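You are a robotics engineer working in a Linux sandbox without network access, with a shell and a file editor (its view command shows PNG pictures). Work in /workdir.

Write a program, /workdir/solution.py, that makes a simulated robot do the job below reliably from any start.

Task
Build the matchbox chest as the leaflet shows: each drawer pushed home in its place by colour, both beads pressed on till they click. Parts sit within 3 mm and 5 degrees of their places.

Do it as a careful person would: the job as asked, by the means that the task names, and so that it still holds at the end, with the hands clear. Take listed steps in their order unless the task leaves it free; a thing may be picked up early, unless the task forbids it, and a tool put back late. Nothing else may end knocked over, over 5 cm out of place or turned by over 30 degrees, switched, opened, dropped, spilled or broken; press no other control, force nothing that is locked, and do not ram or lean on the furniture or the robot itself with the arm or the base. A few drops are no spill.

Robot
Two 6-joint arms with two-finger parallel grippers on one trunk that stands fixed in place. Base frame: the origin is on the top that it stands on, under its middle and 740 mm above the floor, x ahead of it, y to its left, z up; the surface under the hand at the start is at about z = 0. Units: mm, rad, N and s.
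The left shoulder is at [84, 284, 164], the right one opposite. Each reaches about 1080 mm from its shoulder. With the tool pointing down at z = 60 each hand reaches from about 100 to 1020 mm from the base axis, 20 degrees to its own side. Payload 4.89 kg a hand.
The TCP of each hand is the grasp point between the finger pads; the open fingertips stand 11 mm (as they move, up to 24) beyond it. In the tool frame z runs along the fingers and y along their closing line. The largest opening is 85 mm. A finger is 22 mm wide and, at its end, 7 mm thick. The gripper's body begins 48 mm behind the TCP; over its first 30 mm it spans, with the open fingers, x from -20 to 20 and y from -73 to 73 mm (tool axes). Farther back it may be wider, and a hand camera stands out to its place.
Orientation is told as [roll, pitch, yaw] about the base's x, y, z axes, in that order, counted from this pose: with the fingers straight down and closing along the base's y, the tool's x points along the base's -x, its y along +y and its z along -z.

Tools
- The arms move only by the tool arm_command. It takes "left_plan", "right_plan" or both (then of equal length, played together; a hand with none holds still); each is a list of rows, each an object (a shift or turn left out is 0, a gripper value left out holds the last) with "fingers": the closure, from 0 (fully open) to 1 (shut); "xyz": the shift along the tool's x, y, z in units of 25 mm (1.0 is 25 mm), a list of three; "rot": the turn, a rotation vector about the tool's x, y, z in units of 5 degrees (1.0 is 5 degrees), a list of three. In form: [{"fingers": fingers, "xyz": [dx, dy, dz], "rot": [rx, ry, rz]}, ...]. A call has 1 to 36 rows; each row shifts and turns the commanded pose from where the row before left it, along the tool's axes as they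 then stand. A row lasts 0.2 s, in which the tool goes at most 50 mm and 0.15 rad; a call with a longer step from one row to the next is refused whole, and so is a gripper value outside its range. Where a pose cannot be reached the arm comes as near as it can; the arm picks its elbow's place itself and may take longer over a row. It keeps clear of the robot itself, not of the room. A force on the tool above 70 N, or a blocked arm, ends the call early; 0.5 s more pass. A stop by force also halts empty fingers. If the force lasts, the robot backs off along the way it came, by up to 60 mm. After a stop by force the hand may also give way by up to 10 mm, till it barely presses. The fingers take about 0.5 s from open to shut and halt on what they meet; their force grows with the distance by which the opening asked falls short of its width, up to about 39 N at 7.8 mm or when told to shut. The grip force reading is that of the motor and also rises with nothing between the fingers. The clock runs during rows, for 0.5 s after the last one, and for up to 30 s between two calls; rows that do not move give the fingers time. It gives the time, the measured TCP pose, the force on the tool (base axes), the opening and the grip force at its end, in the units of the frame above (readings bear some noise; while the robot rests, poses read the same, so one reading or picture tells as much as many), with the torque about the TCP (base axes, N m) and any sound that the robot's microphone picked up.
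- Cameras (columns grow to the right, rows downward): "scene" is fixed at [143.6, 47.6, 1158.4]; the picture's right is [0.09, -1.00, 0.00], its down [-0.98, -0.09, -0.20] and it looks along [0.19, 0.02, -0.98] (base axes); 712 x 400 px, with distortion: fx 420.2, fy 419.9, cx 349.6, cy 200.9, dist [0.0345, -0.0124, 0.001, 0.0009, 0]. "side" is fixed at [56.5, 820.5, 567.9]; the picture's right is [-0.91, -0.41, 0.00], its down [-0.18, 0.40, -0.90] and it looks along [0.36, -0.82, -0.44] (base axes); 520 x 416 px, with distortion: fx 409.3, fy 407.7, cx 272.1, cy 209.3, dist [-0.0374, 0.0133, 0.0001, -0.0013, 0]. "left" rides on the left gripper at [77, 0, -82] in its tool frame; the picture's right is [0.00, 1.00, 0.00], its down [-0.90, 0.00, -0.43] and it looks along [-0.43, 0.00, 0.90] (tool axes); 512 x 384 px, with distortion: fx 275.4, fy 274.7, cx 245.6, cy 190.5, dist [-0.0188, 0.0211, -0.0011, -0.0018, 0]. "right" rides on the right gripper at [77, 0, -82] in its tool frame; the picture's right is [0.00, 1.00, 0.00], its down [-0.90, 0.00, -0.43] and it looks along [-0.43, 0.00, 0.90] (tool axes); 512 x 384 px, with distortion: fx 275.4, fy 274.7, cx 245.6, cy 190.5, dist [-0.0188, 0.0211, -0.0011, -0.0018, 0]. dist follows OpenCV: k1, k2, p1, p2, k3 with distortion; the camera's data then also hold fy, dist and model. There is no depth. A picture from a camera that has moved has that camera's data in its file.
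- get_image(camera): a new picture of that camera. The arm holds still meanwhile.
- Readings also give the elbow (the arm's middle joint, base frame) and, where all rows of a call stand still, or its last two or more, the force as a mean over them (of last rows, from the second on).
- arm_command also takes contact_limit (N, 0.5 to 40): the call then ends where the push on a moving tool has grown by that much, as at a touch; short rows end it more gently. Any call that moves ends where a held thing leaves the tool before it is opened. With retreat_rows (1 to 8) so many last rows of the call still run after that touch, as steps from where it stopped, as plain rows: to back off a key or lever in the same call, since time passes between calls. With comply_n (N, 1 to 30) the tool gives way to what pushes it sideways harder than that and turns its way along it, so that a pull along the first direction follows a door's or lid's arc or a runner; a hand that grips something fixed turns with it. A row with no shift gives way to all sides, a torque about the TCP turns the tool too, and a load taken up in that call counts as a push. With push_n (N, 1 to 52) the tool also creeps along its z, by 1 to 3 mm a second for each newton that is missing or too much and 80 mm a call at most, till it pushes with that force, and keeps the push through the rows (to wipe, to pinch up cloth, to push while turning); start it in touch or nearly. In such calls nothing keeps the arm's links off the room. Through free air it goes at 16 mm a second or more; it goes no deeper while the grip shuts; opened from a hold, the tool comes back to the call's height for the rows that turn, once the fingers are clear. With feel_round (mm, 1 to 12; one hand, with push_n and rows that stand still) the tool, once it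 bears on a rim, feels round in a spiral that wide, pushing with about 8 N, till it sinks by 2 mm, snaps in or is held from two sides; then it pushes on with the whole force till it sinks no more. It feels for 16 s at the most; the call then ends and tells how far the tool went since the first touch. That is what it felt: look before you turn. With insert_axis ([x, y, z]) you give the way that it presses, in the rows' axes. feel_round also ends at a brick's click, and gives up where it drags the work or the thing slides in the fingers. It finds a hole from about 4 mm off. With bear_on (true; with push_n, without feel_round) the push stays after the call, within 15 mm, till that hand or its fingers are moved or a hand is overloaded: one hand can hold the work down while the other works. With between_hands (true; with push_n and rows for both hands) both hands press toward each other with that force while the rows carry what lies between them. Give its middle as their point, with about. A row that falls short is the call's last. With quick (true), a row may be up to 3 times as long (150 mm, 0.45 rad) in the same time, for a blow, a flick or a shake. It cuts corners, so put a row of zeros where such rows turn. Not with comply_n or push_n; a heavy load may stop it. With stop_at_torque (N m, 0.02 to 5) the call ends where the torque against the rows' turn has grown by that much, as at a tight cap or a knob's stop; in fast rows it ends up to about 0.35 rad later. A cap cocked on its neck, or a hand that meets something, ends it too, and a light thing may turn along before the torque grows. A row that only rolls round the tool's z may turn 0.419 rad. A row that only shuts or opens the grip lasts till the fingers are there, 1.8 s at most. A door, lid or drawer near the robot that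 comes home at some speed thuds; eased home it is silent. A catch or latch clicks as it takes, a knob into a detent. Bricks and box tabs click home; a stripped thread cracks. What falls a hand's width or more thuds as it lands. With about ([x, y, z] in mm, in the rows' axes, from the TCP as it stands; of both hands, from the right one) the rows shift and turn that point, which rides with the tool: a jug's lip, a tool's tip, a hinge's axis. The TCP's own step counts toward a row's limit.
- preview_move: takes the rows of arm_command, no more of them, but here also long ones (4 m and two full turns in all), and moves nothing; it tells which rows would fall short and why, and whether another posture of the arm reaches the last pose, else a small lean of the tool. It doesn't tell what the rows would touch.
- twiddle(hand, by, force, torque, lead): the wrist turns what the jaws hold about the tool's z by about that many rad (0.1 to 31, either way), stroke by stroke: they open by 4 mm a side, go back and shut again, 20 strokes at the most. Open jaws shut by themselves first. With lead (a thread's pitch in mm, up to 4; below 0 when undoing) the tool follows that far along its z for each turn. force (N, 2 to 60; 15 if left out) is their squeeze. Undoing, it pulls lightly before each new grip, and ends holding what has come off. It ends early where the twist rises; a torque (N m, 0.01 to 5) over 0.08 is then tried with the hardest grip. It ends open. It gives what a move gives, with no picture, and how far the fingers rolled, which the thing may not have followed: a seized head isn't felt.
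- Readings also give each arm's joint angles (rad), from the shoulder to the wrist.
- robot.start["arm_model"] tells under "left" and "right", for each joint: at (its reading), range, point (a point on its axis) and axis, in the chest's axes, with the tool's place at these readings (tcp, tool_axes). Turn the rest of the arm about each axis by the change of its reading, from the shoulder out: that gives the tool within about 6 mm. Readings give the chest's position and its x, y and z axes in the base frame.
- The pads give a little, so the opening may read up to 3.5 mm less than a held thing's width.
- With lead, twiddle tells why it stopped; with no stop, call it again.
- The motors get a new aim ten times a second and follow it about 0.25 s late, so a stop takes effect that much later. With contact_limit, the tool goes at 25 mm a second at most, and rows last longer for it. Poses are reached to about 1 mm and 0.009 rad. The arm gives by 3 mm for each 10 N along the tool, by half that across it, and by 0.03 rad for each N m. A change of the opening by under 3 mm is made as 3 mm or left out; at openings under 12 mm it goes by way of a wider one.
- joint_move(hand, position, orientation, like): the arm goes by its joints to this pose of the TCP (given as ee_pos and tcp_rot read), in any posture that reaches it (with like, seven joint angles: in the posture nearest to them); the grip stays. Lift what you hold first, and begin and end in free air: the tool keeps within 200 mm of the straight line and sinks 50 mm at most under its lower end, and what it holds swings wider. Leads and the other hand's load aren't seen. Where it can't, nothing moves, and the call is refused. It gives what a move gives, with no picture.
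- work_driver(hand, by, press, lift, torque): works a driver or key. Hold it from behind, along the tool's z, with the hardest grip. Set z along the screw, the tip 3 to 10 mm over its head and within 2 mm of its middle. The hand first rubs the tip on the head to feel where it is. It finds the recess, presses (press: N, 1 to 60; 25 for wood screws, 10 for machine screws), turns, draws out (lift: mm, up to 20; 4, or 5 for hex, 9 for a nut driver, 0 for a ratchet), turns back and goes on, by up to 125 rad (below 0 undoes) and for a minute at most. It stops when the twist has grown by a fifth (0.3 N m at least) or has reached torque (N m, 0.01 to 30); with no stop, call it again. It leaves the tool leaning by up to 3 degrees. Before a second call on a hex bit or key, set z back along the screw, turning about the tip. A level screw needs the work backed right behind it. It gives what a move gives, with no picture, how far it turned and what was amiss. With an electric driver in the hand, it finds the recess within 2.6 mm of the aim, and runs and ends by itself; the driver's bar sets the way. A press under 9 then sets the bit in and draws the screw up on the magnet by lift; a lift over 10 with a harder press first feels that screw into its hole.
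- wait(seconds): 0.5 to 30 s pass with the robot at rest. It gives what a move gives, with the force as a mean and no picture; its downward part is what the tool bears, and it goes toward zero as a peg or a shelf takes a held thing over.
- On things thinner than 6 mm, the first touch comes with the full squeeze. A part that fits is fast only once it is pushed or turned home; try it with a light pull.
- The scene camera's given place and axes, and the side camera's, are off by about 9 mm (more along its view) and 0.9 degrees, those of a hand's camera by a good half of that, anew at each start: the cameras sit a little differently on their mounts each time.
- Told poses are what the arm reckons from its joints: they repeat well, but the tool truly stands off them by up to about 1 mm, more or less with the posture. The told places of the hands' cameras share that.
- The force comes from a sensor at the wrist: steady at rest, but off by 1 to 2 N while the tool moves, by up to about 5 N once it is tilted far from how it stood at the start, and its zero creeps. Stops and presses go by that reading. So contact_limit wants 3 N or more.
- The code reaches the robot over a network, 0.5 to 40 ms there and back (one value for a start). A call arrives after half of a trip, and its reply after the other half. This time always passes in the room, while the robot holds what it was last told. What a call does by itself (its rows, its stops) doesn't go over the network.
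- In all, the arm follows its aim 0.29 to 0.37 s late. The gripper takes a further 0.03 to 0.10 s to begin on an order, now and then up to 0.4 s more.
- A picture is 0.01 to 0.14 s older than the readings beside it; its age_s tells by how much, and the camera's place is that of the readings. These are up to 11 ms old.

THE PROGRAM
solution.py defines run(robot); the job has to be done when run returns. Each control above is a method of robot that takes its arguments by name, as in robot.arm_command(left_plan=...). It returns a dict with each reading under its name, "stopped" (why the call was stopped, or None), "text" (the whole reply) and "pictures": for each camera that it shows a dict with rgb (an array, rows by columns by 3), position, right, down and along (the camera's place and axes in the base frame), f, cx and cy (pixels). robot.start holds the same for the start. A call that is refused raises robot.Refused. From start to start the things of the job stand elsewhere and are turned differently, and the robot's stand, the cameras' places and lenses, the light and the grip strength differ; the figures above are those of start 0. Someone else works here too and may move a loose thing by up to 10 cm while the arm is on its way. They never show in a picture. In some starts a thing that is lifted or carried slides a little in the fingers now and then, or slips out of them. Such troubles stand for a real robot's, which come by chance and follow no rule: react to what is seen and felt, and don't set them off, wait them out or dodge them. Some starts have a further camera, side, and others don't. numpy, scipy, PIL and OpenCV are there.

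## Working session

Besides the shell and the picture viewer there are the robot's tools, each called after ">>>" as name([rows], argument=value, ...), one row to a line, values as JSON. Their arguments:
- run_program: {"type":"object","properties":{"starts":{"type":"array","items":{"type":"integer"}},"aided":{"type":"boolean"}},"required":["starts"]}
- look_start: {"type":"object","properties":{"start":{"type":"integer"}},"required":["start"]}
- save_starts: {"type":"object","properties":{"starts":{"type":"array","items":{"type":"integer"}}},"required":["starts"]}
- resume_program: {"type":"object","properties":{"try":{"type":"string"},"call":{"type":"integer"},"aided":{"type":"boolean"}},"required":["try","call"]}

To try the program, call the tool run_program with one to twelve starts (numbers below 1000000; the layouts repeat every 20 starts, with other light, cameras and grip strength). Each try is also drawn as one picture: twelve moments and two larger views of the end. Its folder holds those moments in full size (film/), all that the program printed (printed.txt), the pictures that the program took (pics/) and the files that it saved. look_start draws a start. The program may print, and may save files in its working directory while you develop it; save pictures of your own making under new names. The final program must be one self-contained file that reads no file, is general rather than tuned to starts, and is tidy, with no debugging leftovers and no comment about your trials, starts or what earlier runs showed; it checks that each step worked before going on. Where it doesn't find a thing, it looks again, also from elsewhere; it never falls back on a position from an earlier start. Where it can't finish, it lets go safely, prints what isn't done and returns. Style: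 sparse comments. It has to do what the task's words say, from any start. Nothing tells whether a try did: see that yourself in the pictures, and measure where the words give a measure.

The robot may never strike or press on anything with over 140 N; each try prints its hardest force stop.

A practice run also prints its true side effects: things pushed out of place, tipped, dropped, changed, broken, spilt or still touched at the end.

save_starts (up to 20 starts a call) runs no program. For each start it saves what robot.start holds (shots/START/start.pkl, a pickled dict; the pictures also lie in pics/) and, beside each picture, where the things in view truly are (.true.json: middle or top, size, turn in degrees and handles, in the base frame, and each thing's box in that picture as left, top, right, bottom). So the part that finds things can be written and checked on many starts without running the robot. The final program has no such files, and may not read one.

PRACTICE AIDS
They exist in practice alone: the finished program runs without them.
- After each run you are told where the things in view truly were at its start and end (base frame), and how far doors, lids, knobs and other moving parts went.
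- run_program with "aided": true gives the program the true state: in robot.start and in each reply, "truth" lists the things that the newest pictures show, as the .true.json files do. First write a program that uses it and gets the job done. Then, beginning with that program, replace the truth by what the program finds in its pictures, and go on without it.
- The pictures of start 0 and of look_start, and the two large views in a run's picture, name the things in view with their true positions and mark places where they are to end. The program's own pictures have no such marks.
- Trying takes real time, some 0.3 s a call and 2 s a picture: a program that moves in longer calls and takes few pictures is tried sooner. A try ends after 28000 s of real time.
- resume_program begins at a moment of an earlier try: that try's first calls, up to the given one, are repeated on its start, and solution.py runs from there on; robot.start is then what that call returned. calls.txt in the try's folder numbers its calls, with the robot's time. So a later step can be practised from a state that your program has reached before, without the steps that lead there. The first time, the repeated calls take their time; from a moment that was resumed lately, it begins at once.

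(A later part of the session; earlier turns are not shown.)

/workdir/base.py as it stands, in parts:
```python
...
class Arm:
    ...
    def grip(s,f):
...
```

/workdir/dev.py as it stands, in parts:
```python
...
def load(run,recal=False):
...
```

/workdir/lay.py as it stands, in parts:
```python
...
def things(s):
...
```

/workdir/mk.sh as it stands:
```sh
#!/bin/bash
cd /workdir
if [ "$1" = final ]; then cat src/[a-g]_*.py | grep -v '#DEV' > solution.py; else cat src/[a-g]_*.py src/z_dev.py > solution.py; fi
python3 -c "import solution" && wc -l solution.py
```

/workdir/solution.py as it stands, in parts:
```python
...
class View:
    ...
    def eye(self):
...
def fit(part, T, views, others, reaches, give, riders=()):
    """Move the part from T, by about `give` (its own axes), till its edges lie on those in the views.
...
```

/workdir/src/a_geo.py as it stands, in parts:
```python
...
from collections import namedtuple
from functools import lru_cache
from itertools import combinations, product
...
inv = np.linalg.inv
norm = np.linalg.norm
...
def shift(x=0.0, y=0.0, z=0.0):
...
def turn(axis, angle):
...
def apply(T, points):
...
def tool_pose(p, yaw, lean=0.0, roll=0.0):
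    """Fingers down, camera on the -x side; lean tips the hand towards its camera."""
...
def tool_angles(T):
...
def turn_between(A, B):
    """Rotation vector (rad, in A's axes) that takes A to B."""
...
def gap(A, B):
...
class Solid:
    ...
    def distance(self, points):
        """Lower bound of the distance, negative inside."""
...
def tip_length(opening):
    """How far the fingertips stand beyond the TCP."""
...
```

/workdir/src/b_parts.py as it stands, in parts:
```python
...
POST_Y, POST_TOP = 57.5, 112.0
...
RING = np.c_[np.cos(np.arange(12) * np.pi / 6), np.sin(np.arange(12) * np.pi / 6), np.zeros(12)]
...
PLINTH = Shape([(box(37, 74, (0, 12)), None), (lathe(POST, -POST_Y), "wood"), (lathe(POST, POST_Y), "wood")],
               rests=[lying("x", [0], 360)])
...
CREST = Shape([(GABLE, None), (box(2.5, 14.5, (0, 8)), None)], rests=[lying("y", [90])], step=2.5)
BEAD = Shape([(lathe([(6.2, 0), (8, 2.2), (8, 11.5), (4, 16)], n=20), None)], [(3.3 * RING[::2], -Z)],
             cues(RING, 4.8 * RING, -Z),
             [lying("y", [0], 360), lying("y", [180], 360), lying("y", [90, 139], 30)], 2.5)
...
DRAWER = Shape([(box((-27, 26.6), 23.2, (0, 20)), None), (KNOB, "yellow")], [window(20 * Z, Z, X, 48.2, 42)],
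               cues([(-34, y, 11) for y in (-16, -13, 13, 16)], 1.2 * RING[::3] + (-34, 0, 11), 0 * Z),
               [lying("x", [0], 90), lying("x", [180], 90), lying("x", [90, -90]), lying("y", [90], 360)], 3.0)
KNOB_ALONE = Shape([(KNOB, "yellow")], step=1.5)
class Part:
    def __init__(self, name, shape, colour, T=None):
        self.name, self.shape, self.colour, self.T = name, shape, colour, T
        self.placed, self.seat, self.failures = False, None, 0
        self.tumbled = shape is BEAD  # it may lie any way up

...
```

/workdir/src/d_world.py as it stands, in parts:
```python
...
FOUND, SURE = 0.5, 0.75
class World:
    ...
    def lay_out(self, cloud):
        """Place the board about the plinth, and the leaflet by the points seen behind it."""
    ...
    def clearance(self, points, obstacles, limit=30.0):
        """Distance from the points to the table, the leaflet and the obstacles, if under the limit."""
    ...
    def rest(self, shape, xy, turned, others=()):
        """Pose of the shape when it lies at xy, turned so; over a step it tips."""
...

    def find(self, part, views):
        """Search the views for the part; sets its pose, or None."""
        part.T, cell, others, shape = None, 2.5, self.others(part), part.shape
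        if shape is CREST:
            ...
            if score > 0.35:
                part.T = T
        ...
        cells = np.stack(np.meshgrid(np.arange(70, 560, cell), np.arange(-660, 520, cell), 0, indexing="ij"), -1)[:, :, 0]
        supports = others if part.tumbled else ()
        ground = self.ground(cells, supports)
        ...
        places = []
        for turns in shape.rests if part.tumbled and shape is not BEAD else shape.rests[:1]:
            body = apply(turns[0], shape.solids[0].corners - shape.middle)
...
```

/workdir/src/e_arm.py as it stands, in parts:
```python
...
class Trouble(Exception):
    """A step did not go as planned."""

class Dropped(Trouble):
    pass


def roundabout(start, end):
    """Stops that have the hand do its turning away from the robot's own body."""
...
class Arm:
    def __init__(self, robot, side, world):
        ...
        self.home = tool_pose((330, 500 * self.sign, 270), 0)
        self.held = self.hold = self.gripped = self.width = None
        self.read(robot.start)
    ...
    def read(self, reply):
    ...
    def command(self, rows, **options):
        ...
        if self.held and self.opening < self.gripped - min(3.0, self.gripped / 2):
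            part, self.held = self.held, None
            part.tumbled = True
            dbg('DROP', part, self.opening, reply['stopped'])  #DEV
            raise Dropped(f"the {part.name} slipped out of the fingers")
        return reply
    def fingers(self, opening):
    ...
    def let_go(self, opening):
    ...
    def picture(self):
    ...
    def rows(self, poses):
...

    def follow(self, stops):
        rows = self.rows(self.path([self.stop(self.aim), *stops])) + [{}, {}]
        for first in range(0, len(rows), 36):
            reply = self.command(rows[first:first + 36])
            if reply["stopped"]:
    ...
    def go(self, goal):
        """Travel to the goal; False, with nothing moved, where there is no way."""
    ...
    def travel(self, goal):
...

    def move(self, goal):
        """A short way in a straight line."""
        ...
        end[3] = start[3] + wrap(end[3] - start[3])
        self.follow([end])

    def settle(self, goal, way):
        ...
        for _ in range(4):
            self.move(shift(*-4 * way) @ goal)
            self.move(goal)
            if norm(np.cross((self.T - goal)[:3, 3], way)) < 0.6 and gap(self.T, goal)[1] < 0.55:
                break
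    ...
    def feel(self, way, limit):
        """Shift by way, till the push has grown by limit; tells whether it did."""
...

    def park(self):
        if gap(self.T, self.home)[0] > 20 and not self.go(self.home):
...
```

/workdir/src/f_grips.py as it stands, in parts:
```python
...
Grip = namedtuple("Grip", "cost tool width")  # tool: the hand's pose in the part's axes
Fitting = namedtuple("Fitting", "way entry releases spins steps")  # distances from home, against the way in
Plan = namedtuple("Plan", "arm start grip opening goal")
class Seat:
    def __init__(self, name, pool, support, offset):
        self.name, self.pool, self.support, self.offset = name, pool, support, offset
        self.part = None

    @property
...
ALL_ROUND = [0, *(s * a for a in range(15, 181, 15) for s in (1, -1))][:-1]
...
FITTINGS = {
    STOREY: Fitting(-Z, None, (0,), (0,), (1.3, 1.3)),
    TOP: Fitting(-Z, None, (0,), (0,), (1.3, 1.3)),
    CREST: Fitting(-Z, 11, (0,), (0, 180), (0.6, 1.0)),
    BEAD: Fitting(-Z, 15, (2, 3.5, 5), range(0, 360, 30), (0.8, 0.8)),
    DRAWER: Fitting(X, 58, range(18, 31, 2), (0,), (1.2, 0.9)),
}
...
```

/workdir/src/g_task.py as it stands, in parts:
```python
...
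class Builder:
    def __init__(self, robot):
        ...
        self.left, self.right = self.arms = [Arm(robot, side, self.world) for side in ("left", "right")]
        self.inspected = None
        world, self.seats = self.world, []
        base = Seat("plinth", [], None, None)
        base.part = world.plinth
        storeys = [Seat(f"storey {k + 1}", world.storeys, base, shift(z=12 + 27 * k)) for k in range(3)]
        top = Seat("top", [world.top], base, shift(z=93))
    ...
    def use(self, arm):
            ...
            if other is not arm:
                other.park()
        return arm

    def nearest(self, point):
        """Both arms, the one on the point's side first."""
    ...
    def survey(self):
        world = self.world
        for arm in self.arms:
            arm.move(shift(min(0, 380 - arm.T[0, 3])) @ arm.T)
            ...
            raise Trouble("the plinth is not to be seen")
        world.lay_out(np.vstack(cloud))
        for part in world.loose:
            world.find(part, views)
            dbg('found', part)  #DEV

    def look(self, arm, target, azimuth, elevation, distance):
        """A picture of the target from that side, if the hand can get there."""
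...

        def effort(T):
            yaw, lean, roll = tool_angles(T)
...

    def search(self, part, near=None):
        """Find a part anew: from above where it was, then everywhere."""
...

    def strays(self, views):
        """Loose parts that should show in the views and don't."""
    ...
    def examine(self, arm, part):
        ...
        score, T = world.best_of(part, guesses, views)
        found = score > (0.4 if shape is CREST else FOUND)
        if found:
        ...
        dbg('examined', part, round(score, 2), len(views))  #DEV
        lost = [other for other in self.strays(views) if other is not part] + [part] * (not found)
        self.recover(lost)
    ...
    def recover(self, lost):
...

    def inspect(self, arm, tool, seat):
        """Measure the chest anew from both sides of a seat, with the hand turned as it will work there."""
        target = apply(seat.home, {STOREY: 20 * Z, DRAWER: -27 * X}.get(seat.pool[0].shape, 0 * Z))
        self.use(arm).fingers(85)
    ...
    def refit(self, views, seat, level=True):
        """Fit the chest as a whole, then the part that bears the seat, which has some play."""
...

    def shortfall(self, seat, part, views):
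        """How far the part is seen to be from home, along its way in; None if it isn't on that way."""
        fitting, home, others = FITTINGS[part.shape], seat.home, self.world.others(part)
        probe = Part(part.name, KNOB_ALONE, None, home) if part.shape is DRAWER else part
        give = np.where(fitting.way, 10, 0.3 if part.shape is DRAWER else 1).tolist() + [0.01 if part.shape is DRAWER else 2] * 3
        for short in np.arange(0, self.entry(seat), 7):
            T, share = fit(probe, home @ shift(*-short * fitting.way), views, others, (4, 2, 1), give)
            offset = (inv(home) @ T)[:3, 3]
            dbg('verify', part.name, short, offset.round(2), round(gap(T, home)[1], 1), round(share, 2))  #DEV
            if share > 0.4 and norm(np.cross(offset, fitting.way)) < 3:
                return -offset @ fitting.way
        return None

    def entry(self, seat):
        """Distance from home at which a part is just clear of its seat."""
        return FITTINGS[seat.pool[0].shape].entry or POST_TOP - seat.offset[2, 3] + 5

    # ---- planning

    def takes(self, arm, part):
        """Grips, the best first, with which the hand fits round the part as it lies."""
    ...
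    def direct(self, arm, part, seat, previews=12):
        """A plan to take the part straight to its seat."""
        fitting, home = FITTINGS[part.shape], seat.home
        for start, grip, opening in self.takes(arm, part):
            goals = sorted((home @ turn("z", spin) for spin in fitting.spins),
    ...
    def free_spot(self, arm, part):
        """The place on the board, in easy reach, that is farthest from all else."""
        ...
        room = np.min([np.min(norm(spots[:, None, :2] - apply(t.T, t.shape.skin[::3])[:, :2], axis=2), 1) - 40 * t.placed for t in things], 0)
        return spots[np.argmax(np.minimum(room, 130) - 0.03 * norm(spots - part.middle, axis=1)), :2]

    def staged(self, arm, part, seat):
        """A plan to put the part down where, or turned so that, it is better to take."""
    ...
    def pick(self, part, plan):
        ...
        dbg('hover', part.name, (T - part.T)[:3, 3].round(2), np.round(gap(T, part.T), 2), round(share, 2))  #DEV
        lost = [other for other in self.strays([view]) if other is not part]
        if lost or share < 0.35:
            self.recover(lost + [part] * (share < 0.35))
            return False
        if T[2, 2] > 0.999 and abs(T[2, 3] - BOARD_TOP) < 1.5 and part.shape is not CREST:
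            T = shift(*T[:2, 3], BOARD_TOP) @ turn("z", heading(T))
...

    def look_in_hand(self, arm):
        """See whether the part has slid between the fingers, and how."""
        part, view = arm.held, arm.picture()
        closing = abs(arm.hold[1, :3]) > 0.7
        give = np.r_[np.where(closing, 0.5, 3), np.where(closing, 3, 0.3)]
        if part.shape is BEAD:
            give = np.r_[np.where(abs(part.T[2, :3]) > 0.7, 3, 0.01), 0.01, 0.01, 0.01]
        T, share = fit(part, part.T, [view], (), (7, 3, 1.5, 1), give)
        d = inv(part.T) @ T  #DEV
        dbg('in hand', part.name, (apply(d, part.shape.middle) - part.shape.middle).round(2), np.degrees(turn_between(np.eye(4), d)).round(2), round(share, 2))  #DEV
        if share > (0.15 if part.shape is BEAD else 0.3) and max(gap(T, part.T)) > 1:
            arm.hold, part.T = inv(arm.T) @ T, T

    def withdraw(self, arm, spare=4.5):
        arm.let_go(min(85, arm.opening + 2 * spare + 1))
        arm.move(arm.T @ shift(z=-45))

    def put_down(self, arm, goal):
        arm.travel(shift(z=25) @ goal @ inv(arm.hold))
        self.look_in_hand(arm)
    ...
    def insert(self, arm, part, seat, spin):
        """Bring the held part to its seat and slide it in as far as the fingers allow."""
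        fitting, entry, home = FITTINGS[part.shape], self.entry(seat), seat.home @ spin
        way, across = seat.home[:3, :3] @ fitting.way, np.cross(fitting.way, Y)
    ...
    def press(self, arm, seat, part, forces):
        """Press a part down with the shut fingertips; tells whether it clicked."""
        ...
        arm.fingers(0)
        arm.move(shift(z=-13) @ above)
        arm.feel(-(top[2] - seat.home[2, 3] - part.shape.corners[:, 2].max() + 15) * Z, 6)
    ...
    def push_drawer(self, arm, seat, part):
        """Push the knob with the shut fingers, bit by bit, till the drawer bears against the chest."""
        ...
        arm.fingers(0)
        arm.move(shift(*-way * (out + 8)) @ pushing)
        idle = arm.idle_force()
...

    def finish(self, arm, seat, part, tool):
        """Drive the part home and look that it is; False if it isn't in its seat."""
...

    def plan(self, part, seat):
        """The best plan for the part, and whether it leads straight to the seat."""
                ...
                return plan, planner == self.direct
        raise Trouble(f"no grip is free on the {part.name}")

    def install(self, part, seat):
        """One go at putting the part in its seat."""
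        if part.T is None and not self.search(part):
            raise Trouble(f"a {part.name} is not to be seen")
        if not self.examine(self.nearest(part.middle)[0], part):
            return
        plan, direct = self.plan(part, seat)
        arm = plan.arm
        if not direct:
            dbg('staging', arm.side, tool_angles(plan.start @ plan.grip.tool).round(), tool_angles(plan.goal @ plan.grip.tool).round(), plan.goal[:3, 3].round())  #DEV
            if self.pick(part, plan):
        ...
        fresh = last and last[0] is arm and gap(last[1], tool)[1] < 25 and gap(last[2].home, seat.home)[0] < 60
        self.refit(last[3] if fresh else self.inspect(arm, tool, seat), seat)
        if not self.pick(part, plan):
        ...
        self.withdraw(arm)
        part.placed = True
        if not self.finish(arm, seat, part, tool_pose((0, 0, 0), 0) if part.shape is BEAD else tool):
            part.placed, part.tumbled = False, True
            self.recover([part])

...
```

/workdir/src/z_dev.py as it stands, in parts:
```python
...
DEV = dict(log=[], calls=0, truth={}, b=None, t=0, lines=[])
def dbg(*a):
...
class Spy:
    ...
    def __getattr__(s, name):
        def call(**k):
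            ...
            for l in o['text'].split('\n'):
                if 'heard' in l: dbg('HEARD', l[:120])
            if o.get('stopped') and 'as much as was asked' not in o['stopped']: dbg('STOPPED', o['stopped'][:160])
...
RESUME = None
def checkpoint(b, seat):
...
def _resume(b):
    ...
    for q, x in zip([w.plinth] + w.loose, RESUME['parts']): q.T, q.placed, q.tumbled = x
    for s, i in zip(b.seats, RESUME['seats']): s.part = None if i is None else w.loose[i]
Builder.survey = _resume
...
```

View /workdir/v/m.png

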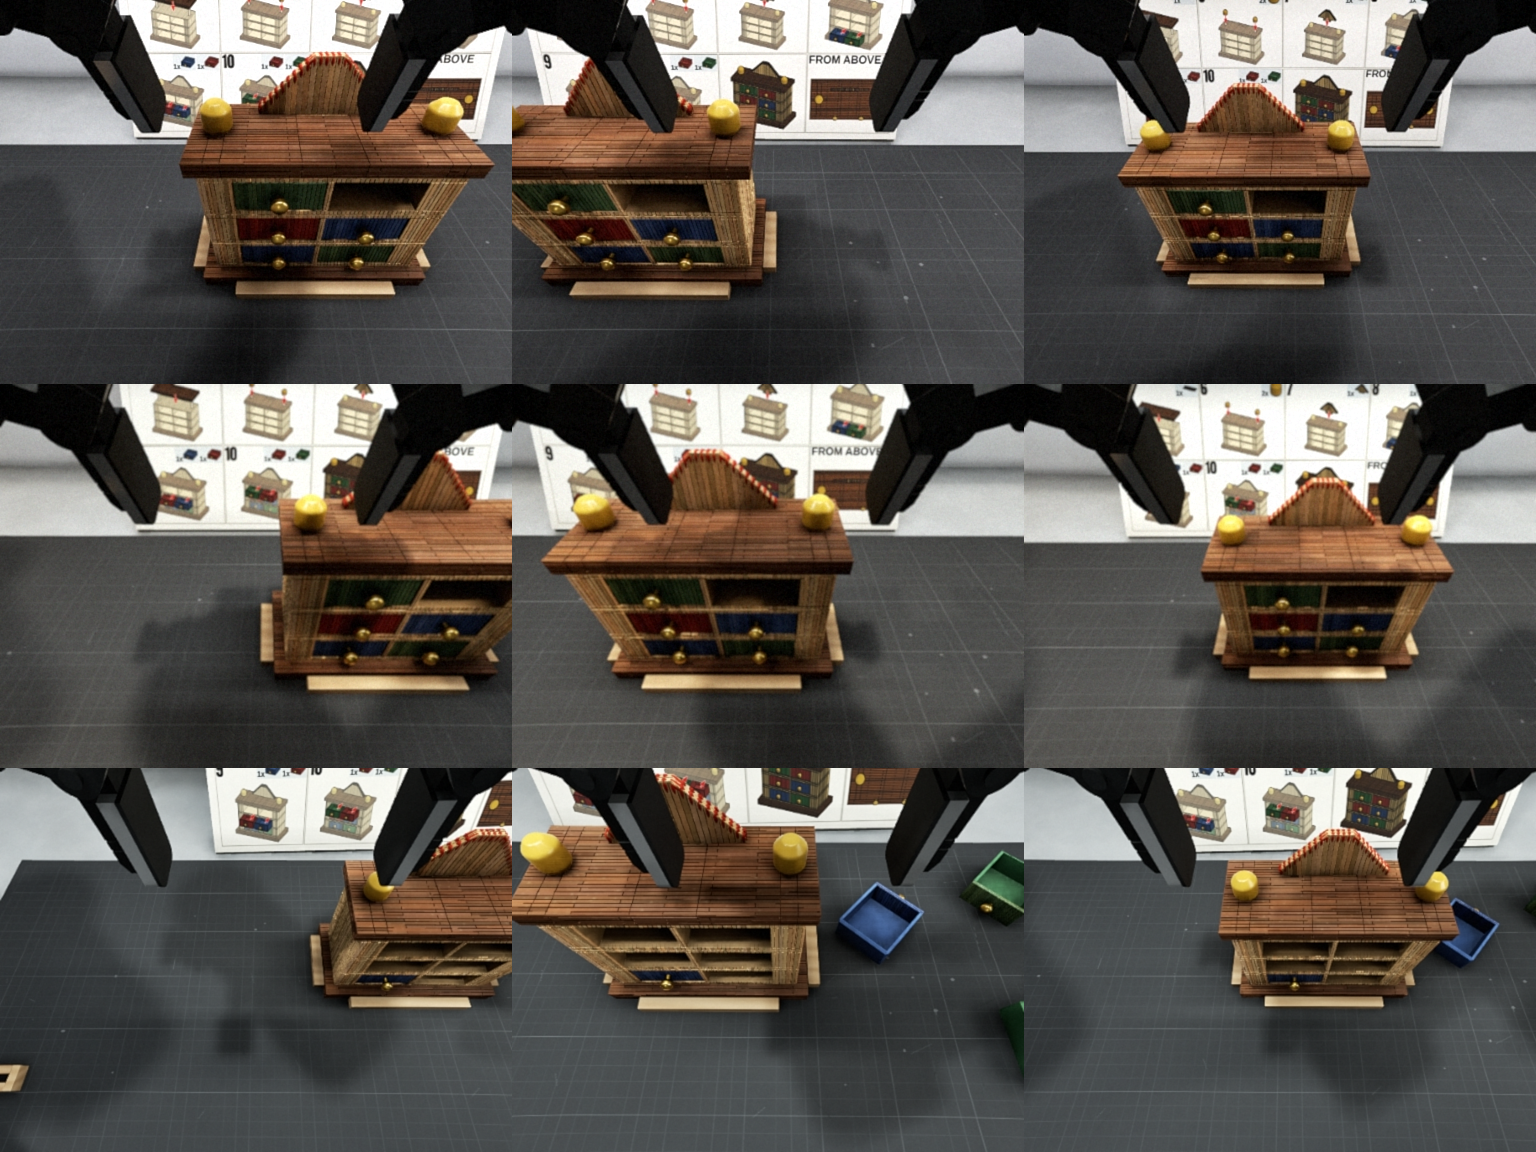

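```bash
cd /workdir && grep -ah "verify\|pushed\|touch\|press\|HEARD" runs/015*/dbg.txt runs/016_start2/dbg.txt runs/016_start4/dbg.txt | cut -c1-110 | awk '{$1=$2=$3="";print}' | head -90; grep -a "hover" runs/016*/dbg.txt | awk '{print $5,$NF}' | tr '\n' ';'; grep -a "examined" runs/016*/dbg.txt | awk '{print $5,$(NF-1)}' | tr '\n' ';'
```

```text
   verify storey [ 0.07 -0.64 0.13] 0.5 0.85
   verify storey [ 0.72 0.43 -1.61] 0.7 0.69
   verify storey [ 0.04 0.58 -1.49] 1.0 0.74
   verify top [-0.11 -0.22 -1.87] 0.7 0.81
   touch -0.48305474334043197 [-0.5 -1.2 2.1]
   HEARD heard: snap
   press 25 -2.1830547433404206 [-3.7 3. 24.2] 3.1, 512.0] / left joints allow a turn about the
   verify bead [ 0.79 0.03 -1.42] 0.5 0.91
   touch -0.11871522798750789 [-0.3 -0.8 0.9]
   HEARD heard: snap
   press 25 -1.9187152279875193 [-3.4 -2. 23.4] .2, 584.9] / right joints allow a turn about the
   verify bead [ 0.53 0.93 -0.6 ] 0.5 0.91
   verify crest [-0.05 -0.13 0.17] 0.4 0.56
   pushed [0.73 0.46 0.38] [-0.3 -0.7 -0.7]
   False pushed [1.23 0.46 0.18] [-1.2 -1. -0.4]
   False pushed [1.73 0.36 0.08] [-3. -1.7 -0.3]
   False pushed [1.73 0.36 0.08] [-4.3 -1.3 -0.1]
   False pushed [2.03 0.46 0.18] [-6.7 -1.5 0.8]
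   verify blue drawer [-0.46 0.17 1.22] 0.4 0.46
   pushed [-0.49 0.06 -0.44] [-0.5 -0.8 -0.1]
   False pushed [ 0.91 0.36 -0.54] [-1.5 -1.4 -0.3]
   False pushed [ 1.11 0.26 -0.54] [-3.1 -1.6 0.2]
   False pushed [ 1.31 0.26 -0.64] [-6.3 -1.6 0.7]
   False pushed [ 1.51 0.26 -0.64] [-9.7 -1.8 1.4]
   verify green drawer [ 0.05 -0.36 0.09] 0.2 0.18
   pushed [-0.69 0.42 -0.26] [ 0. -0.6 0. ]
   False pushed [ 0.81 0.32 -0.36] [-0.3 -1.1 -0.1]
   False pushed [ 1.61 0.52 -0.46] [-0.4 -0.5 -0.1]
   False pushed [ 2.21 -0.28 -0.36] [-2.4 0.5 0.1]
   False pushed [ 3.01 -0.08 -0.36] [-3.5 -0.6 0.4]
   verify red drawer [-0.15 0.24 1.37] 0.2 0.52
   pushed [-0.52 0.09 -0.74] [-0.3 -0.6 0.3]
   False pushed [ 0.48 0.19 -0.64] [-0.3 -0.9 0.2]
   False pushed [ 1.28 0.19 -0.84] [-2.2 -0.6 0.2]
   False pushed [ 1.68 0.29 -0.44] [-3.7 -0.8 1.1]
   False pushed [ 2.78 0.59 -0.34] [-3.6 -0.7 0.9]
   verify blue drawer [-0.19 -0.1 1.76] 0.4 0.59
   pushed [ 0.61 -0.01 -0.61] [-0.2 -0.9 -0.2]
   False pushed [ 1.61 0.39 -0.51] [-0.5 -0.2 -0.2]
   False pushed [ 2.21 0.29 -0.81] [-1.4 -0.8 -0.7]
   False pushed [ 3.01 0.39 -0.51] [-1.9 -0.6 -0.2]
   False pushed [ 4.31 -0.41 -0.41] [-1.7 -0.2 -0.4]
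   verify green drawer [-0.38 0.06 1.32] 0.1 0.44
   pushed [ 0.52 -0.21 -0.37] [ 0.4 -1.1 0.2]
   False pushed [ 1.22 -0.21 -0.37] [-1. -1.2 0.4]
   False pushed [ 2.22 -0.21 -0.37] [-1.4 -1.1 0.5]
   False pushed [3.12 0.19 0.23] [-1.2 -0.7 0.9]
   False pushed [ 4.12 -0.01 -0.87] [-0.8 -0.8 0.6]
   verify red drawer [-0.48 -0.09 1.82] 0.2 0.58
   verify storey 0.0 [-0.02 -0.11 -0.03] 0.1 0.88
   verify storey 0.0 [ 0.03 -0.08 -0.02] 0.1 0.72
   verify storey 0.0 [ 0.02 -0.01 -0.01] 0.0 0.76
   verify top 0.0 [ 0.01 -0.11 -0.04] 0.1 0.8
   touch -0.44379749568514626 [ 1. -1. 2.1]
   HEARD heard: snap
   press 25 -2.2437974956851576 [-1.7 -1.5 25.9]
   verify bead 0 [0.41 0.34 0.68] 0.5 0.78
   touch -0.550965279981483 [ 0.9 -0.2 1.3]
   HEARD heard: snap
   press 25 -2.2509652799815 [-2.3 -1.9 24.2]
   verify bead 0 [0.73 0.41 0.35] 0.5 0.85
   verify crest 0 [ 0.39 0.24 -0.29] 0.2 0.68
   pushed [ 0.46 0.05 -0.1 ] [-1.1 0.1 0.6]
   verify blue drawer 0 [-0.16 0.04 0.02] 0.0 0.44
   pushed [-0.05 -0.15 -0.3 ] [ 0.1 -1.2 0.6]
   verify green drawer 0 [ 0.54 -0.06 0.06] 0.0 0.66
   pushed [ 0.01 0.02 -0.2 ] [-3.3 -0.4 1.5]
   verify red drawer 0 [-1.03 -0. 0.06] 0.0 0.68
   pushed [-19.66 -0.02 0.5 ] [0.3 0.2 1. ]
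   verify blue drawer 0 [0. 0. 0.] 0.0 0.0
   verify blue drawer 7 [-1.008e+01 -2.000e-02 -1.000e-02] 0.0 0.1
   verify blue drawer 14 [-1.729e+01 -1.000e-02 -5.000e-02] 0.0 0.24
   verify blue drawer 21 [-19.48 0.12 0.02] 0.0 0.58
   pushed [0.34 0.31 0.06] [-1.5 -0.9 0.2]
   verify blue drawer 0 [ 0.33 0. -0.01] 0.0 0.41
   pushed [ 0.71 0.01 -0.3 ] [-1.1 0.1 0.2]
   verify green drawer 0 [-0.24 0.19 0.08] 0.0 0.59
   verify storey 0.0 [0.12 0.13 0.06] 0.2 0.81
   verify storey 0.0 [ 0.12 -0. -0.02] 0.4 0.68
   verify storey 0.0 [ 0.08 -0.01 -0.02] 0.2 0.68
   verify top 0.0 [ 0.01 -0.05 -0.03] 0.1 0.77
   touch 0.5259927529465358 [ 0.1 -0.4 1.3]
   HEARD heard: snap
   press 25 -1.4740072470534642 [-4.4 -4. 25. ]
   verify bead 0 [ 0.33 -0.51 0.73] 0.4 0.88
   touch -0.670727516903213 [ 0.3 -0.4 0.9]
   HEARD heard: snap
   press 25 -2.2707275169032073 [-5.4 -3.1 26.2]
   verify bead 0 [ 0.55 -0.48 0.62] 0.2 0.92
   verify crest 0 [ 0.14 0.81 -0.19] 0.6 0.6
storey 0.97;storey 0.01;storey 0.94;storey 0.95;storey 0.89;top 0.92;bead 0.85;bead 0.81;crest 0.42;blue 0.75;green 0.71;red 0.87;red 0.71;blue 0.74;green 0.73;storey 0.88;storey 0.94;storey 0.94;storey 0.93;top 0.93;bead 0.84;bead 0.87;crest 0.39;blue 0.76;blue 0.73;blue 0.73;blue 0.74;storey 0.94;storey 0.93;storey 0.0;storey 0.85;storey 0.93;storey 0.93;storey 0.87;storey 0.92;top 1.06;bead 0.78;bead 0.8;crest 0.65;blue 0.77;green 0.85;red 0.85;red 0.87;blue 0.83;green 0.84;storey 0.9;storey 0.9;storey 0.93;storey 0.94;top 1.06;bead 0.54;bead 0.56;crest 0.61;blue 0.59;blue 0.6;blue 0.86;blue 0.84;storey 0.96;storey 0.93;storey 0.92;
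```

```bash
cd /workdir && python3 - <<'EOF'
import re
s=open('src/g_task.py').read()
def rep(a,b,n=1):
    global s
    assert s.count(a)>=1,a
    s=s.replace(a,b,n)
def between(a,b,new):
    global s
    i=s.index(a);j=s.index(b,i);s=s[:i]+new+s[j:]
rep("        self.inspected = None\n        world, self.seats","        self.inspected, self.searches = None, 0\n        world, self.seats")
rep('''        world.lay_out(np.vstack(cloud))
''','''        world.lay_out(np.vstack(cloud))
        views += self.scan(apply(world.board, [(0, 370, 0), (0, -370, 0)]), (180, 90, -90))
''')
between("    def search(self","    def strays",'''    def scan(self, places, azimuths):
        views = []
        for place in places:
            arm = self.use(self.nearest(place)[0])
            arm.fingers(85)
            views += [self.look(arm, place, azimuth, 66, 320) for azimuth in azimuths]
        return [view for view in views if view]

    def search(self, part, near=None):
        """Find a part anew: about where it was, then everywhere, each time from other sides."""
        world, part.T = self.world, None
        azimuths = np.array([180, 90, 0, -90]) + 25 * self.searches
        self.searches += 1
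        areas = [apply(world.board, [(-50, y, 0) for y in (340, 130, -130, -340)])]
        if near is not None:
            areas.insert(0, [np.array([np.clip(near[0], 200, 440), near[1], 20])])
        for places in areas:
            views = self.scan(places, azimuths)
            for tumbled in {part.tumbled, True}:
                if world.find(part, views, tumbled):
                    part.tumbled = tumbled
                    return True
        return False

''')
rep("found = score > (0.4 if shape is CREST else FOUND)","found = score > 0.4")
rep("lost = [other for other in self.strays(views) if other is not part] + [part] * (not found)","lost = [other for other in self.strays(views) if other is not part] + ([] if found else [part])")
rep("    def inspect(self, arm, tool, seat):\n        \"\"\"Measure the chest anew from both sides of a seat, with the hand turned as it will work there.\"\"\"\n",
    "    def inspect(self, arm, seat, tool=None):\n        \"\"\"Pictures of a seat from both sides, best with the hand turned as it will work there.\"\"\"\n        tool = tool_pose((0, 0, 0), *seat.fitting.view) if tool is None else tool\n")
between("    def shortfall","    # ---- planning",'''    def shortfall(self, seat, part, views):
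        """How far the part is seen to be from home, along its way in; None if it isn't on that way."""
        way, home, others = seat.fitting.way, seat.home, self.world.others(part)
        probe, give, best = part, [*np.where(way, 10, 1), 2, 2, 2], 0.4
        if part.shape is DRAWER:
            probe, give, best = Part("knob", KNOB_ALONE, None, home), (10, 0.3, 0.3, 0.01, 0.01, 0.01), 0.22
        found = None
        for short in np.arange(0, seat.entry, 7):
            T, share = fit(probe, home @ shift(*-short * way), views, others, (4, 2, 1), give)
            offset = (inv(home) @ T)[:3, 3]
            if short == 0 or share > best: dbg('verify', part.name, short, offset.round(2), round(gap(T, home)[1], 1), round(share, 2))  #DEV
            if share > best and norm(np.cross(offset, way)) < 3 and offset @ way < 4:
                found, best = -offset @ way, share + 0.05
        return found

''')
rep("fitting, home = FITTINGS[part.shape], seat.home\n","fitting, home = seat.fitting, seat.home\n")
rep("np.minimum(room, 130) - 0.03 *","np.minimum(room, 130) - 0.08 *")
rep('''        lost = [other for other in self.strays([view]) if other is not part]
        if lost or share < 0.35:
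            self.recover(lost + [part] * (share < 0.35))
            return False
''','''        lost = [other for other in self.strays([view]) if other is not part] + ([] if share > 0.25 else [part])
        if lost:
            self.recover(lost)
            return False
''')
between("    def look_in_hand","    def withdraw",'''    def look_in_hand(self, arm):
        """See whether the part has slid between the fingers, and how."""
        part, view = arm.held, arm.picture()
        closing = abs(arm.hold[1, :3]) > 0.7
        give = np.r_[np.where(closing, 0.3, 3), np.where(closing, 3, 0.2)]
        if part.shape is BEAD:
            give = np.r_[np.where(abs(part.T[2, :3]) > 0.7, 3, 0.01), 0.01, 0.01, 0.01]
        seen, best = part.T, 0.05
        for reaches in ((2, 1.5, 1), (5, 2, 1), (10, 4, 2, 1)):
            T, share = fit(part, part.T, [view], (), reaches, give)
            d = inv(part.T) @ T  #DEV
            if share > best + 0.1: dbg('in hand', part.name, reaches[0], (apply(d, part.shape.middle) - part.shape.middle).round(2), np.degrees(turn_between(np.eye(4), d)).round(2), round(share, 2))  #DEV
            if share > best + 0.1:
                seen, best = T, share
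        if norm(apply(seen, part.shape.middle) - part.middle) > 1.6 or gap(seen, part.T)[1] > 2.2:
            dbg('SLID')  #DEV
            arm.hold, part.T = inv(arm.T) @ seen, seen

''')
rep("fitting, entry, home = FITTINGS[part.shape], self.entry(seat), seat.home @ spin","fitting, entry, home = seat.fitting, seat.entry, seat.home @ spin")
between("    def finish","    def plan(",'''    def check(self, arm, seat, part):
        """Look how far the part is from home; None if it isn't in the seat."""
        seat.part, part.placed = part, True
        views = self.inspect(arm, seat)
        self.refit(views, seat, level=False)
        short = self.shortfall(seat, part, views)
        if short is None:
            seat.part, part.placed, part.T = None, False, None
        else:
            part.T = seat.home @ shift(*-short * seat.fitting.way)
        return short

    def finish(self, arm, seat, part):
        """Drive the part home and look that it is."""
        for attempt in range(6):
            sure = True
            if part.shape is DRAWER:
                self.push_drawer(arm, seat, part)
            elif part.shape is BEAD:
                sure = self.press(arm, seat, part, (25, 38, 50)) or attempt > 0
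            elif attempt:
                self.press(arm, seat, part, (6 + 3 * attempt,))
            short = self.check(arm, seat, part)
            if short is None:
                raise Dropped(f"the {part.name} is not in its seat")
            if short < (1.8 if attempt < 3 else 2.8) and sure:
                return
        raise Stuck(f"the {part.name} doesn't go home")

    def retrieve(self, part, seat, near):
        """Find a part that got away; it may have fallen into its seat."""
        arm = next(arm for arm in self.arms if gap(arm.T, arm.home)[0] == max(gap(a.T, a.home)[0] for a in self.arms))
        part.T, part.tumbled = None, True
        self.withdraw(arm)
        if norm((near - seat.home[:3, 3])[:2]) < 110 and self.check(arm, seat, part) is not None:
            self.finish(arm, seat, part)
        else:
            self.search(part, near)
            dbg('found again', part)  #DEV

''')
rep("self.inspect(arm, tool, seat), seat)","self.inspect(arm, seat, tool), seat)")
between("        part.placed = True\n        if not self.finish","    def effort",'''        part.placed = True
        self.finish(arm, seat, part)

''')
open('src/g_task.py','w').write(s)
EOF
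grep -n "def effort" -A60 src/g_task.py | head -5
```

```text
78:        def effort(T):
79-            yaw, lean, roll = tool_angles(T)
80-            return np.hypot(lean, roll) + 0.12 * abs(wrap(yaw - now))
81-
82-        poses = sorted((aimed(eye, target, yaw) for yaw in range(0, 360, 30)), key=effort)
```

```bash
cd /workdir && python3 - <<'EOF'
s=open('src/g_task.py').read()
def rep(a,b,n=1):
    global s
    assert s.count(a)>=1,a
    s=s.replace(a,b,n)
def between(a,b,new):
    global s
    i=s.index(a);j=s.index(b,i) if b else len(s);s=s[:i]+new+s[j:]
rep("        self.inspected, self.searches = None, 0\n","        self.arm, self.inspected, self.searches = self.right, None, 0\n")
rep('''                other.park()
        return arm''','''                other.park()
        self.arm = arm
        return arm''')
between("    def check(self","    def plan(",'''    def check(self, arm, seat, part, lean=0):
        """Look how far the part is from home; None if it isn't in the seat."""
        seat.part, part.placed, part.T = part, True, seat.home
        views = self.inspect(arm, seat, tool_pose((0, 0, 0), *np.add(seat.fitting.view, (0, lean))))
        self.refit(views, seat, level=False)
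        short = self.shortfall(seat, part, views)
        if short is None:
            seat.part, part.placed, part.T = None, False, None
        else:
            part.T = seat.home @ shift(*-short * seat.fitting.way)
        return short

    def finish(self, arm, seat):
        """Drive the part in the seat home and look that it is."""
        part = seat.part
        for attempt in range(6):
            sure = True
            if part.shape is DRAWER:
                self.push_drawer(arm, seat, part)
            elif part.shape is BEAD:
                sure = self.press(arm, seat, part, (25, 38, 50)) or attempt > 0
            elif attempt:
                self.press(arm, seat, part, (6 + 3 * attempt,))
            short = self.check(arm, seat, part)
            if short is None:
                arm.lost = part, seat.home[:3, 3]
                raise Trouble(f"the {part.name} is not in its seat")
            if short < (1.8 if attempt < 3 else 2.8) and sure:
                seat.done = True
                return
        raise Trouble(f"the {part.name} doesn't go home")

    def retrieve(self, arm, seat):
        """Find the part that got away; it may have fallen into its seat."""
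        (part, near), arm.lost = arm.lost, None
        part.tumbled = True
        arm.move(arm.T @ shift(z=-30))
        if norm((near - seat.home[:3, 3])[:2]) > 110 or self.check(arm, seat, part, lean=10) is None:
            self.search(part, near)
        dbg('found again', part)  #DEV

''')
rep('''        """One go at putting the part in its seat."""
''','''        """One go at putting the part in its seat."""
        part.tries += 1
''')
between("        part.placed = True\n        self.finish(arm, seat, part)",None,'''        seat.part, part.placed = part, True

    def effort(self, part):
        take = part.T is not None and next(self.takes(self.nearest(part.middle)[0], part), None)
        return 10 * part.tries + (take[1].cost if take else 30)

    def set_aside(self, arm):
        if arm.held:
            self.put_down(arm, self.world.rest(arm.held.shape, self.free_spot(arm, arm.held), shift()))

    def fill(self, seat):
        for _ in range(16):
            try:
                if seat.done:
                    return
                if self.arm.held:
                    self.set_aside(self.arm)
                elif self.arm.lost:
                    self.retrieve(self.arm, seat)
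                elif seat.part:
                    self.finish(self.arm, seat)
                else:
                    self.install(min((part for part in seat.pool if not part.placed), key=self.effort), seat)
            except (Trouble, self.robot.Refused) as trouble:
                print(f"{seat.name}: {trouble}")
                dbg('TROUBLE', trouble)  #DEV

    def review(self):
        """Look the whole chest over for what has come loose."""
        middle = self.seats[-3]
        views = self.inspect(self.arm, middle, tool_pose((0, 0, 0), 0, 30))
        self.refit(views, middle, level=False)
        for seat in self.seats[4:]:
            if seat.done:
                short = self.shortfall(seat, seat.part, views)
                seat.done = short is not None and short < 2.2

    def build(self):
        self.survey()
        for seat in self.seats:
            if checkpoint(self, seat): continue  #DEV
            self.fill(seat)
            if not seat.done and seat in self.seats[:4]:
                return
        dbg('===== review')  #DEV
        self.review()
        for seat in self.seats:
            self.fill(seat)

    def leave(self):
        """Put down what is still held, and take the hands away."""
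        for arm, action in product(self.arms, (self.set_aside, Arm.unload, Arm.park)):
            with suppress(Trouble, self.robot.Refused):
                action(arm)


def run(robot):
    builder = Builder(robot)
    try:
        builder.build()
    except (Trouble, robot.Refused) as trouble:
        print(trouble)
    builder.leave()
    missing = [seat.name for seat in builder.seats if not seat.done]
    print(f"Not done: {', '.join(missing)}." if missing else "The chest is built.")
''')
open('src/g_task.py','w').write(s)

s=open('src/f_grips.py').read()
rep('"way entry releases spins steps")  # distances from home, against the way in','"way entry releases spins steps view")  # entry, releases: distances from home')
rep('''        self.part = None
''','''        self.part, self.done = None, False
        self.fitting = FITTINGS[pool[0].shape]
        self.entry = self.fitting.entry or POST_TOP - offset[2, 3] + 5  # a part this far from home is just clear
''')
rep("STOREY: Fitting(-Z, None, (0,), (0,), (1.3, 1.3)),","STOREY: Fitting(-Z, None, (0,), (0,), (1.3, 1.3), (-90, 0)),")
rep("TOP: Fitting(-Z, None, (0,), (0,), (1.3, 1.3)),","TOP: Fitting(-Z, None, (0,), (0,), (1.3, 1.3), (-90, 0)),")
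rep("(0.6, 1.0)),","(0.6, 1.0), (-90, 0)),");rep("(0.8, 0.8)),","(0.8, 0.8), (0, 0)),");rep("(1.2, 0.9)),","(1.2, 0.9), (0, 22)),")
open('src/f_grips.py','w').write(s)

s=open('src/g_task.py').read()
rep('''        base = Seat("plinth", [], None, None)
        base.part = world.plinth
''','''        base = SimpleNamespace(part=world.plinth)
''')
rep("        world, self.seats = self.world, []\n","        world = self.world\n")
open('src/g_task.py','w').write(s)

s=open('src/a_geo.py').read()
rep("from functools","from contextlib import suppress\nfrom functools");rep("product\n\n","product\nfrom types import SimpleNamespace\n\n")
open('src/a_geo.py','w').write(s)

s=open('src/b_parts.py').read()
rep("self.placed, self.seat, self.failures = False, None, 0","self.placed, self.tries = False, 0")
open('src/b_parts.py','w').write(s)

s=open('src/d_world.py').read()
rep("def find(self, part, views):","def find(self, part, views, tumbled=False):")
rep("supports = others if part.tumbled else ()","supports = others if tumbled else ()")
rep("shape.rests if part.tumbled and shape","shape.rests if tumbled and shape")
open('src/d_world.py','w').write(s)
s=open('src/g_task.py').read()
rep("            world.find(part, views)\n            dbg","            world.find(part, views, part.tumbled)\n            dbg")
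open('src/g_task.py','w').write(s)

s=open('src/e_arm.py').read()
rep('''class Dropped(Trouble):
    pass


''','')
rep("self.held = self.hold = self.gripped = self.width = None","self.held = self.hold = self.gripped = self.width = self.lost = None")
rep('''            part, self.held = self.held, None
            part.tumbled = True
            dbg('DROP', part, self.opening, reply['stopped'])  #DEV
            raise Dropped(f"the {part.name} slipped out of the fingers")''','''            part = self.held
            dbg('DROP', part, self.opening)  #DEV
            self.held, self.lost, part.T = None, (part, part.middle), None
            raise Trouble(f"the {part.name} slipped out of the fingers")''')
rep("def follow(self, stops):","def follow(self, stops, **options):")
rep("reply = self.command(rows[first:first + 36])","reply = self.command(rows[first:first + 36], **options)")
rep("def move(self, goal):","def move(self, goal, **options):")
rep("self.follow([end])","self.follow([end], **options)")
rep('''            self.move(shift(*-4 * way) @ goal)
            self.move(goal)
''','''            self.move(shift(*-4 * way) @ goal, contact_limit=7)
            self.move(goal, contact_limit=7)
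''')
rep('''    def park(self):''','''    def unload(self):
        """Lower what is held till it bears on something, and let go."""
        if self.held:
            any(self.feel(-100 * Z, 5) for _ in range(4))
            self.let_go(85)
            self.move(self.T @ shift(z=-50))

    def park(self):''')
open('src/e_arm.py','w').write(s)
s=open('src/g_task.py').read()
rep("arm.move(shift(*-way * (out + 8)) @ pushing)","arm.move(shift(*-way * (out + 8)) @ pushing, contact_limit=7)")
rep("arm.move(shift(z=-13) @ above)","arm.move(shift(z=-13) @ above, contact_limit=7)")
open('src/g_task.py','w').write(s)
s=open('src/z_dev.py').read()
rep("    for s, i in zip(b.seats, RESUME['seats']): s.part = None if i is None else w.loose[i]","    for s, i in zip(b.seats, RESUME['seats']): s.part, s.done = None if i is None else w.loose[i], i is not None\n    b.arm = max(b.arms, key=lambda a: gap(a.T, a.home)[0])")
rep("if 'heard' in l: dbg","if l.startswith('heard'): dbg")
open('src/z_dev.py','w').write(s)
EOF
./mk.sh; grep -n "Dropped\|failures\|self.entry(" src/*.py
cat > t9.py <<'EOF'
from dev import *
from lay import things
class Stub:
    Refused=KeyError
    def __init__(s):s.start=pickle.load(open('shots/0/start.pkl','rb'))
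    def preview_move(s,**k):return {'text':'ok'}
def builder(n):
    B=Builder(Stub());W=B.world;ts=things(n)
    def T_of(t,sh):
        c=(sh.corners.min(0)+sh.corners.max(0))/2;T=shift(*t['centre'])@turn('z',t['yaw']+90)@shift(*-c)
        return T
    W.plinth.T=T_of([t for t in ts if 'plinth' in t['name']][0],PLINTH);W.lay_out(np.zeros((0,3)))
    W.leaflet=np.array([1,0,-.45,-(W.plinth.T[0,3]+150)])/norm([1,.45])
    for key,pool in(('storey',W.storeys),('top',[W.top]),('bead',W.beads),('crest',[W.crest]),('drawer',W.drawers)):
        for p,t in zip(pool,[t for t in ts if t['name'].endswith(key)]):
            p.T=T_of(t,p.shape)
            if key=='bead':p.T=W.rest(BEAD,np.array(t['centre'][:2]),turn('yz',(t['tilt'],t['yaw']*(t['tilt']>0))))
            elif t['tilt']>1:p.T=W.rest(p.shape,p.middle[:2],turn('z',t['yaw']+90))
    return B
if __name__=='__main__':
  for n in range(int(sys.argv[1]),20,2):
    B=builder(n);W=B.world;out=[]
    for s in B.seats:
        p=min((p for p in s.pool if not p.placed),key=B.effort)
        if p.T is None:out.append(p.name+' MISSING');p.placed=True;continue
        t0=time.time();arm=B.nearest(p.middle)[0];pl=B.direct(arm,p,s);tag=''
        if not pl:pl=B.staged(arm,p,s);tag='STAGED '
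        if not pl:out.append(p.name+' NONE')
        elif tag or pl.grip.cost>3 and p.shape is not DRAWER:out.append(f"{p.name[:5]} {tag}{arm.side[0]} c{pl.grip.cost:.1f} l{tool_angles(pl.start@pl.grip.tool)[1]:.0f}"+(f" {time.time()-t0:.0f}s" if time.time()-t0>1 else ''))
        s.part=p;p.T=s.home;p.placed=True
    print(n,' | '.join(out),flush=True)
EOF
export OMP_NUM_THREADS=1; (python3 t9.py 0 > /tmp/a 2>&1 & python3 t9.py 1 > /tmp/b 2>&1; wait); cat /tmp/a /tmp/b
```

```text
1565 solution.py
0 
2 
4 
6 blue  STAGED r c7.0 l-0 4s
8 
10 blue  STAGED r c5.0 l-0 6s
12 bead STAGED l c13.2 l-19 3s
14 
16 
18 blue  STAGED r c5.0 l-0 7s
1 green STAGED r c5.0 l-0 5s
3 bead r c8.2 l-15
5 
7 bead r c8.2 l-15
9 bead NONE
11 
13 bead MISSING
15 blue  STAGED r c5.0 l-0 6s
17 blue  STAGED r c7.5 l15 4s
19 
```

```bash
cd /workdir && python3 - <<'EOF'
s=open('src/g_task.py').read()
def rep(a,b,n=1):
    global s
    assert s.count(a)>=1,a
    s=s.replace(a,b,n)
rep('''    def look_in_hand(''','''    def drag(self, part):
        """Draw a part that no grip fits round into the open, under the shut fingertips."""
        points = apply(part.T, part.shape.skin)
        low, high = points[:, 2].min(), points[:, 2].max()
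        things = [thing for thing in self.world.others(part) + self.world.fixed + self.world.robot
                  if apply(thing.T, thing.shape.corners)[:, 2].max() > low + 4]

        def room(way):
            gaps = [min(solid.distance(apply(inv(thing.T), points + k * way)).min()
                        for thing in things for solid in thing.shape.solids) for k in (0, 0.3, 0.6, 1)]
            return gaps[-1] - 100 * (min(gaps) < min(0, gaps[0]) - 1)

        way = max(40 * RING, key=room)
        for arm, lean, yaw in product(self.nearest(part.middle), (0, 20, -20), ALL_ROUND[::3]):
            tool = tool_pose((*part.middle[:2], high), yaw, lean) @ shift(z=-tip_length(0))
            self.use(arm).fingers(0)
            if min(arm.clearance(T, 0, part) for T in (tool, shift(*way) @ tool)) > 2.4 and self.reaches(arm, tool):
                arm.travel(shift(z=15) @ tool)
                if arm.feel((low - high - 14) * Z, 3):
                    arm.command([{}] * 3 + [{"xyz": (way @ arm.aim[:3, :3] / 250).tolist()}] * 10 + [{}] * 2, push_n=4)
                arm.move(shift(z=45) @ arm.T)
                dbg('dragged', part, way.round(), yaw, lean)  #DEV
                return self.recover([part])
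        raise Trouble(f"the {part.name} is out of reach")

    def look_in_hand(''')
rep('''        raise Trouble(f"no grip is free on the {part.name}")
''','''        return None, False
''')
rep('''        plan, direct = self.plan(part, seat)
''','''        plan, direct = self.plan(part, seat)
        if not plan:
            return self.drag(part)
''')
open('src/g_task.py','w').write(s)
EOF
./mk.sh
```

```text
1592 solution.py
```

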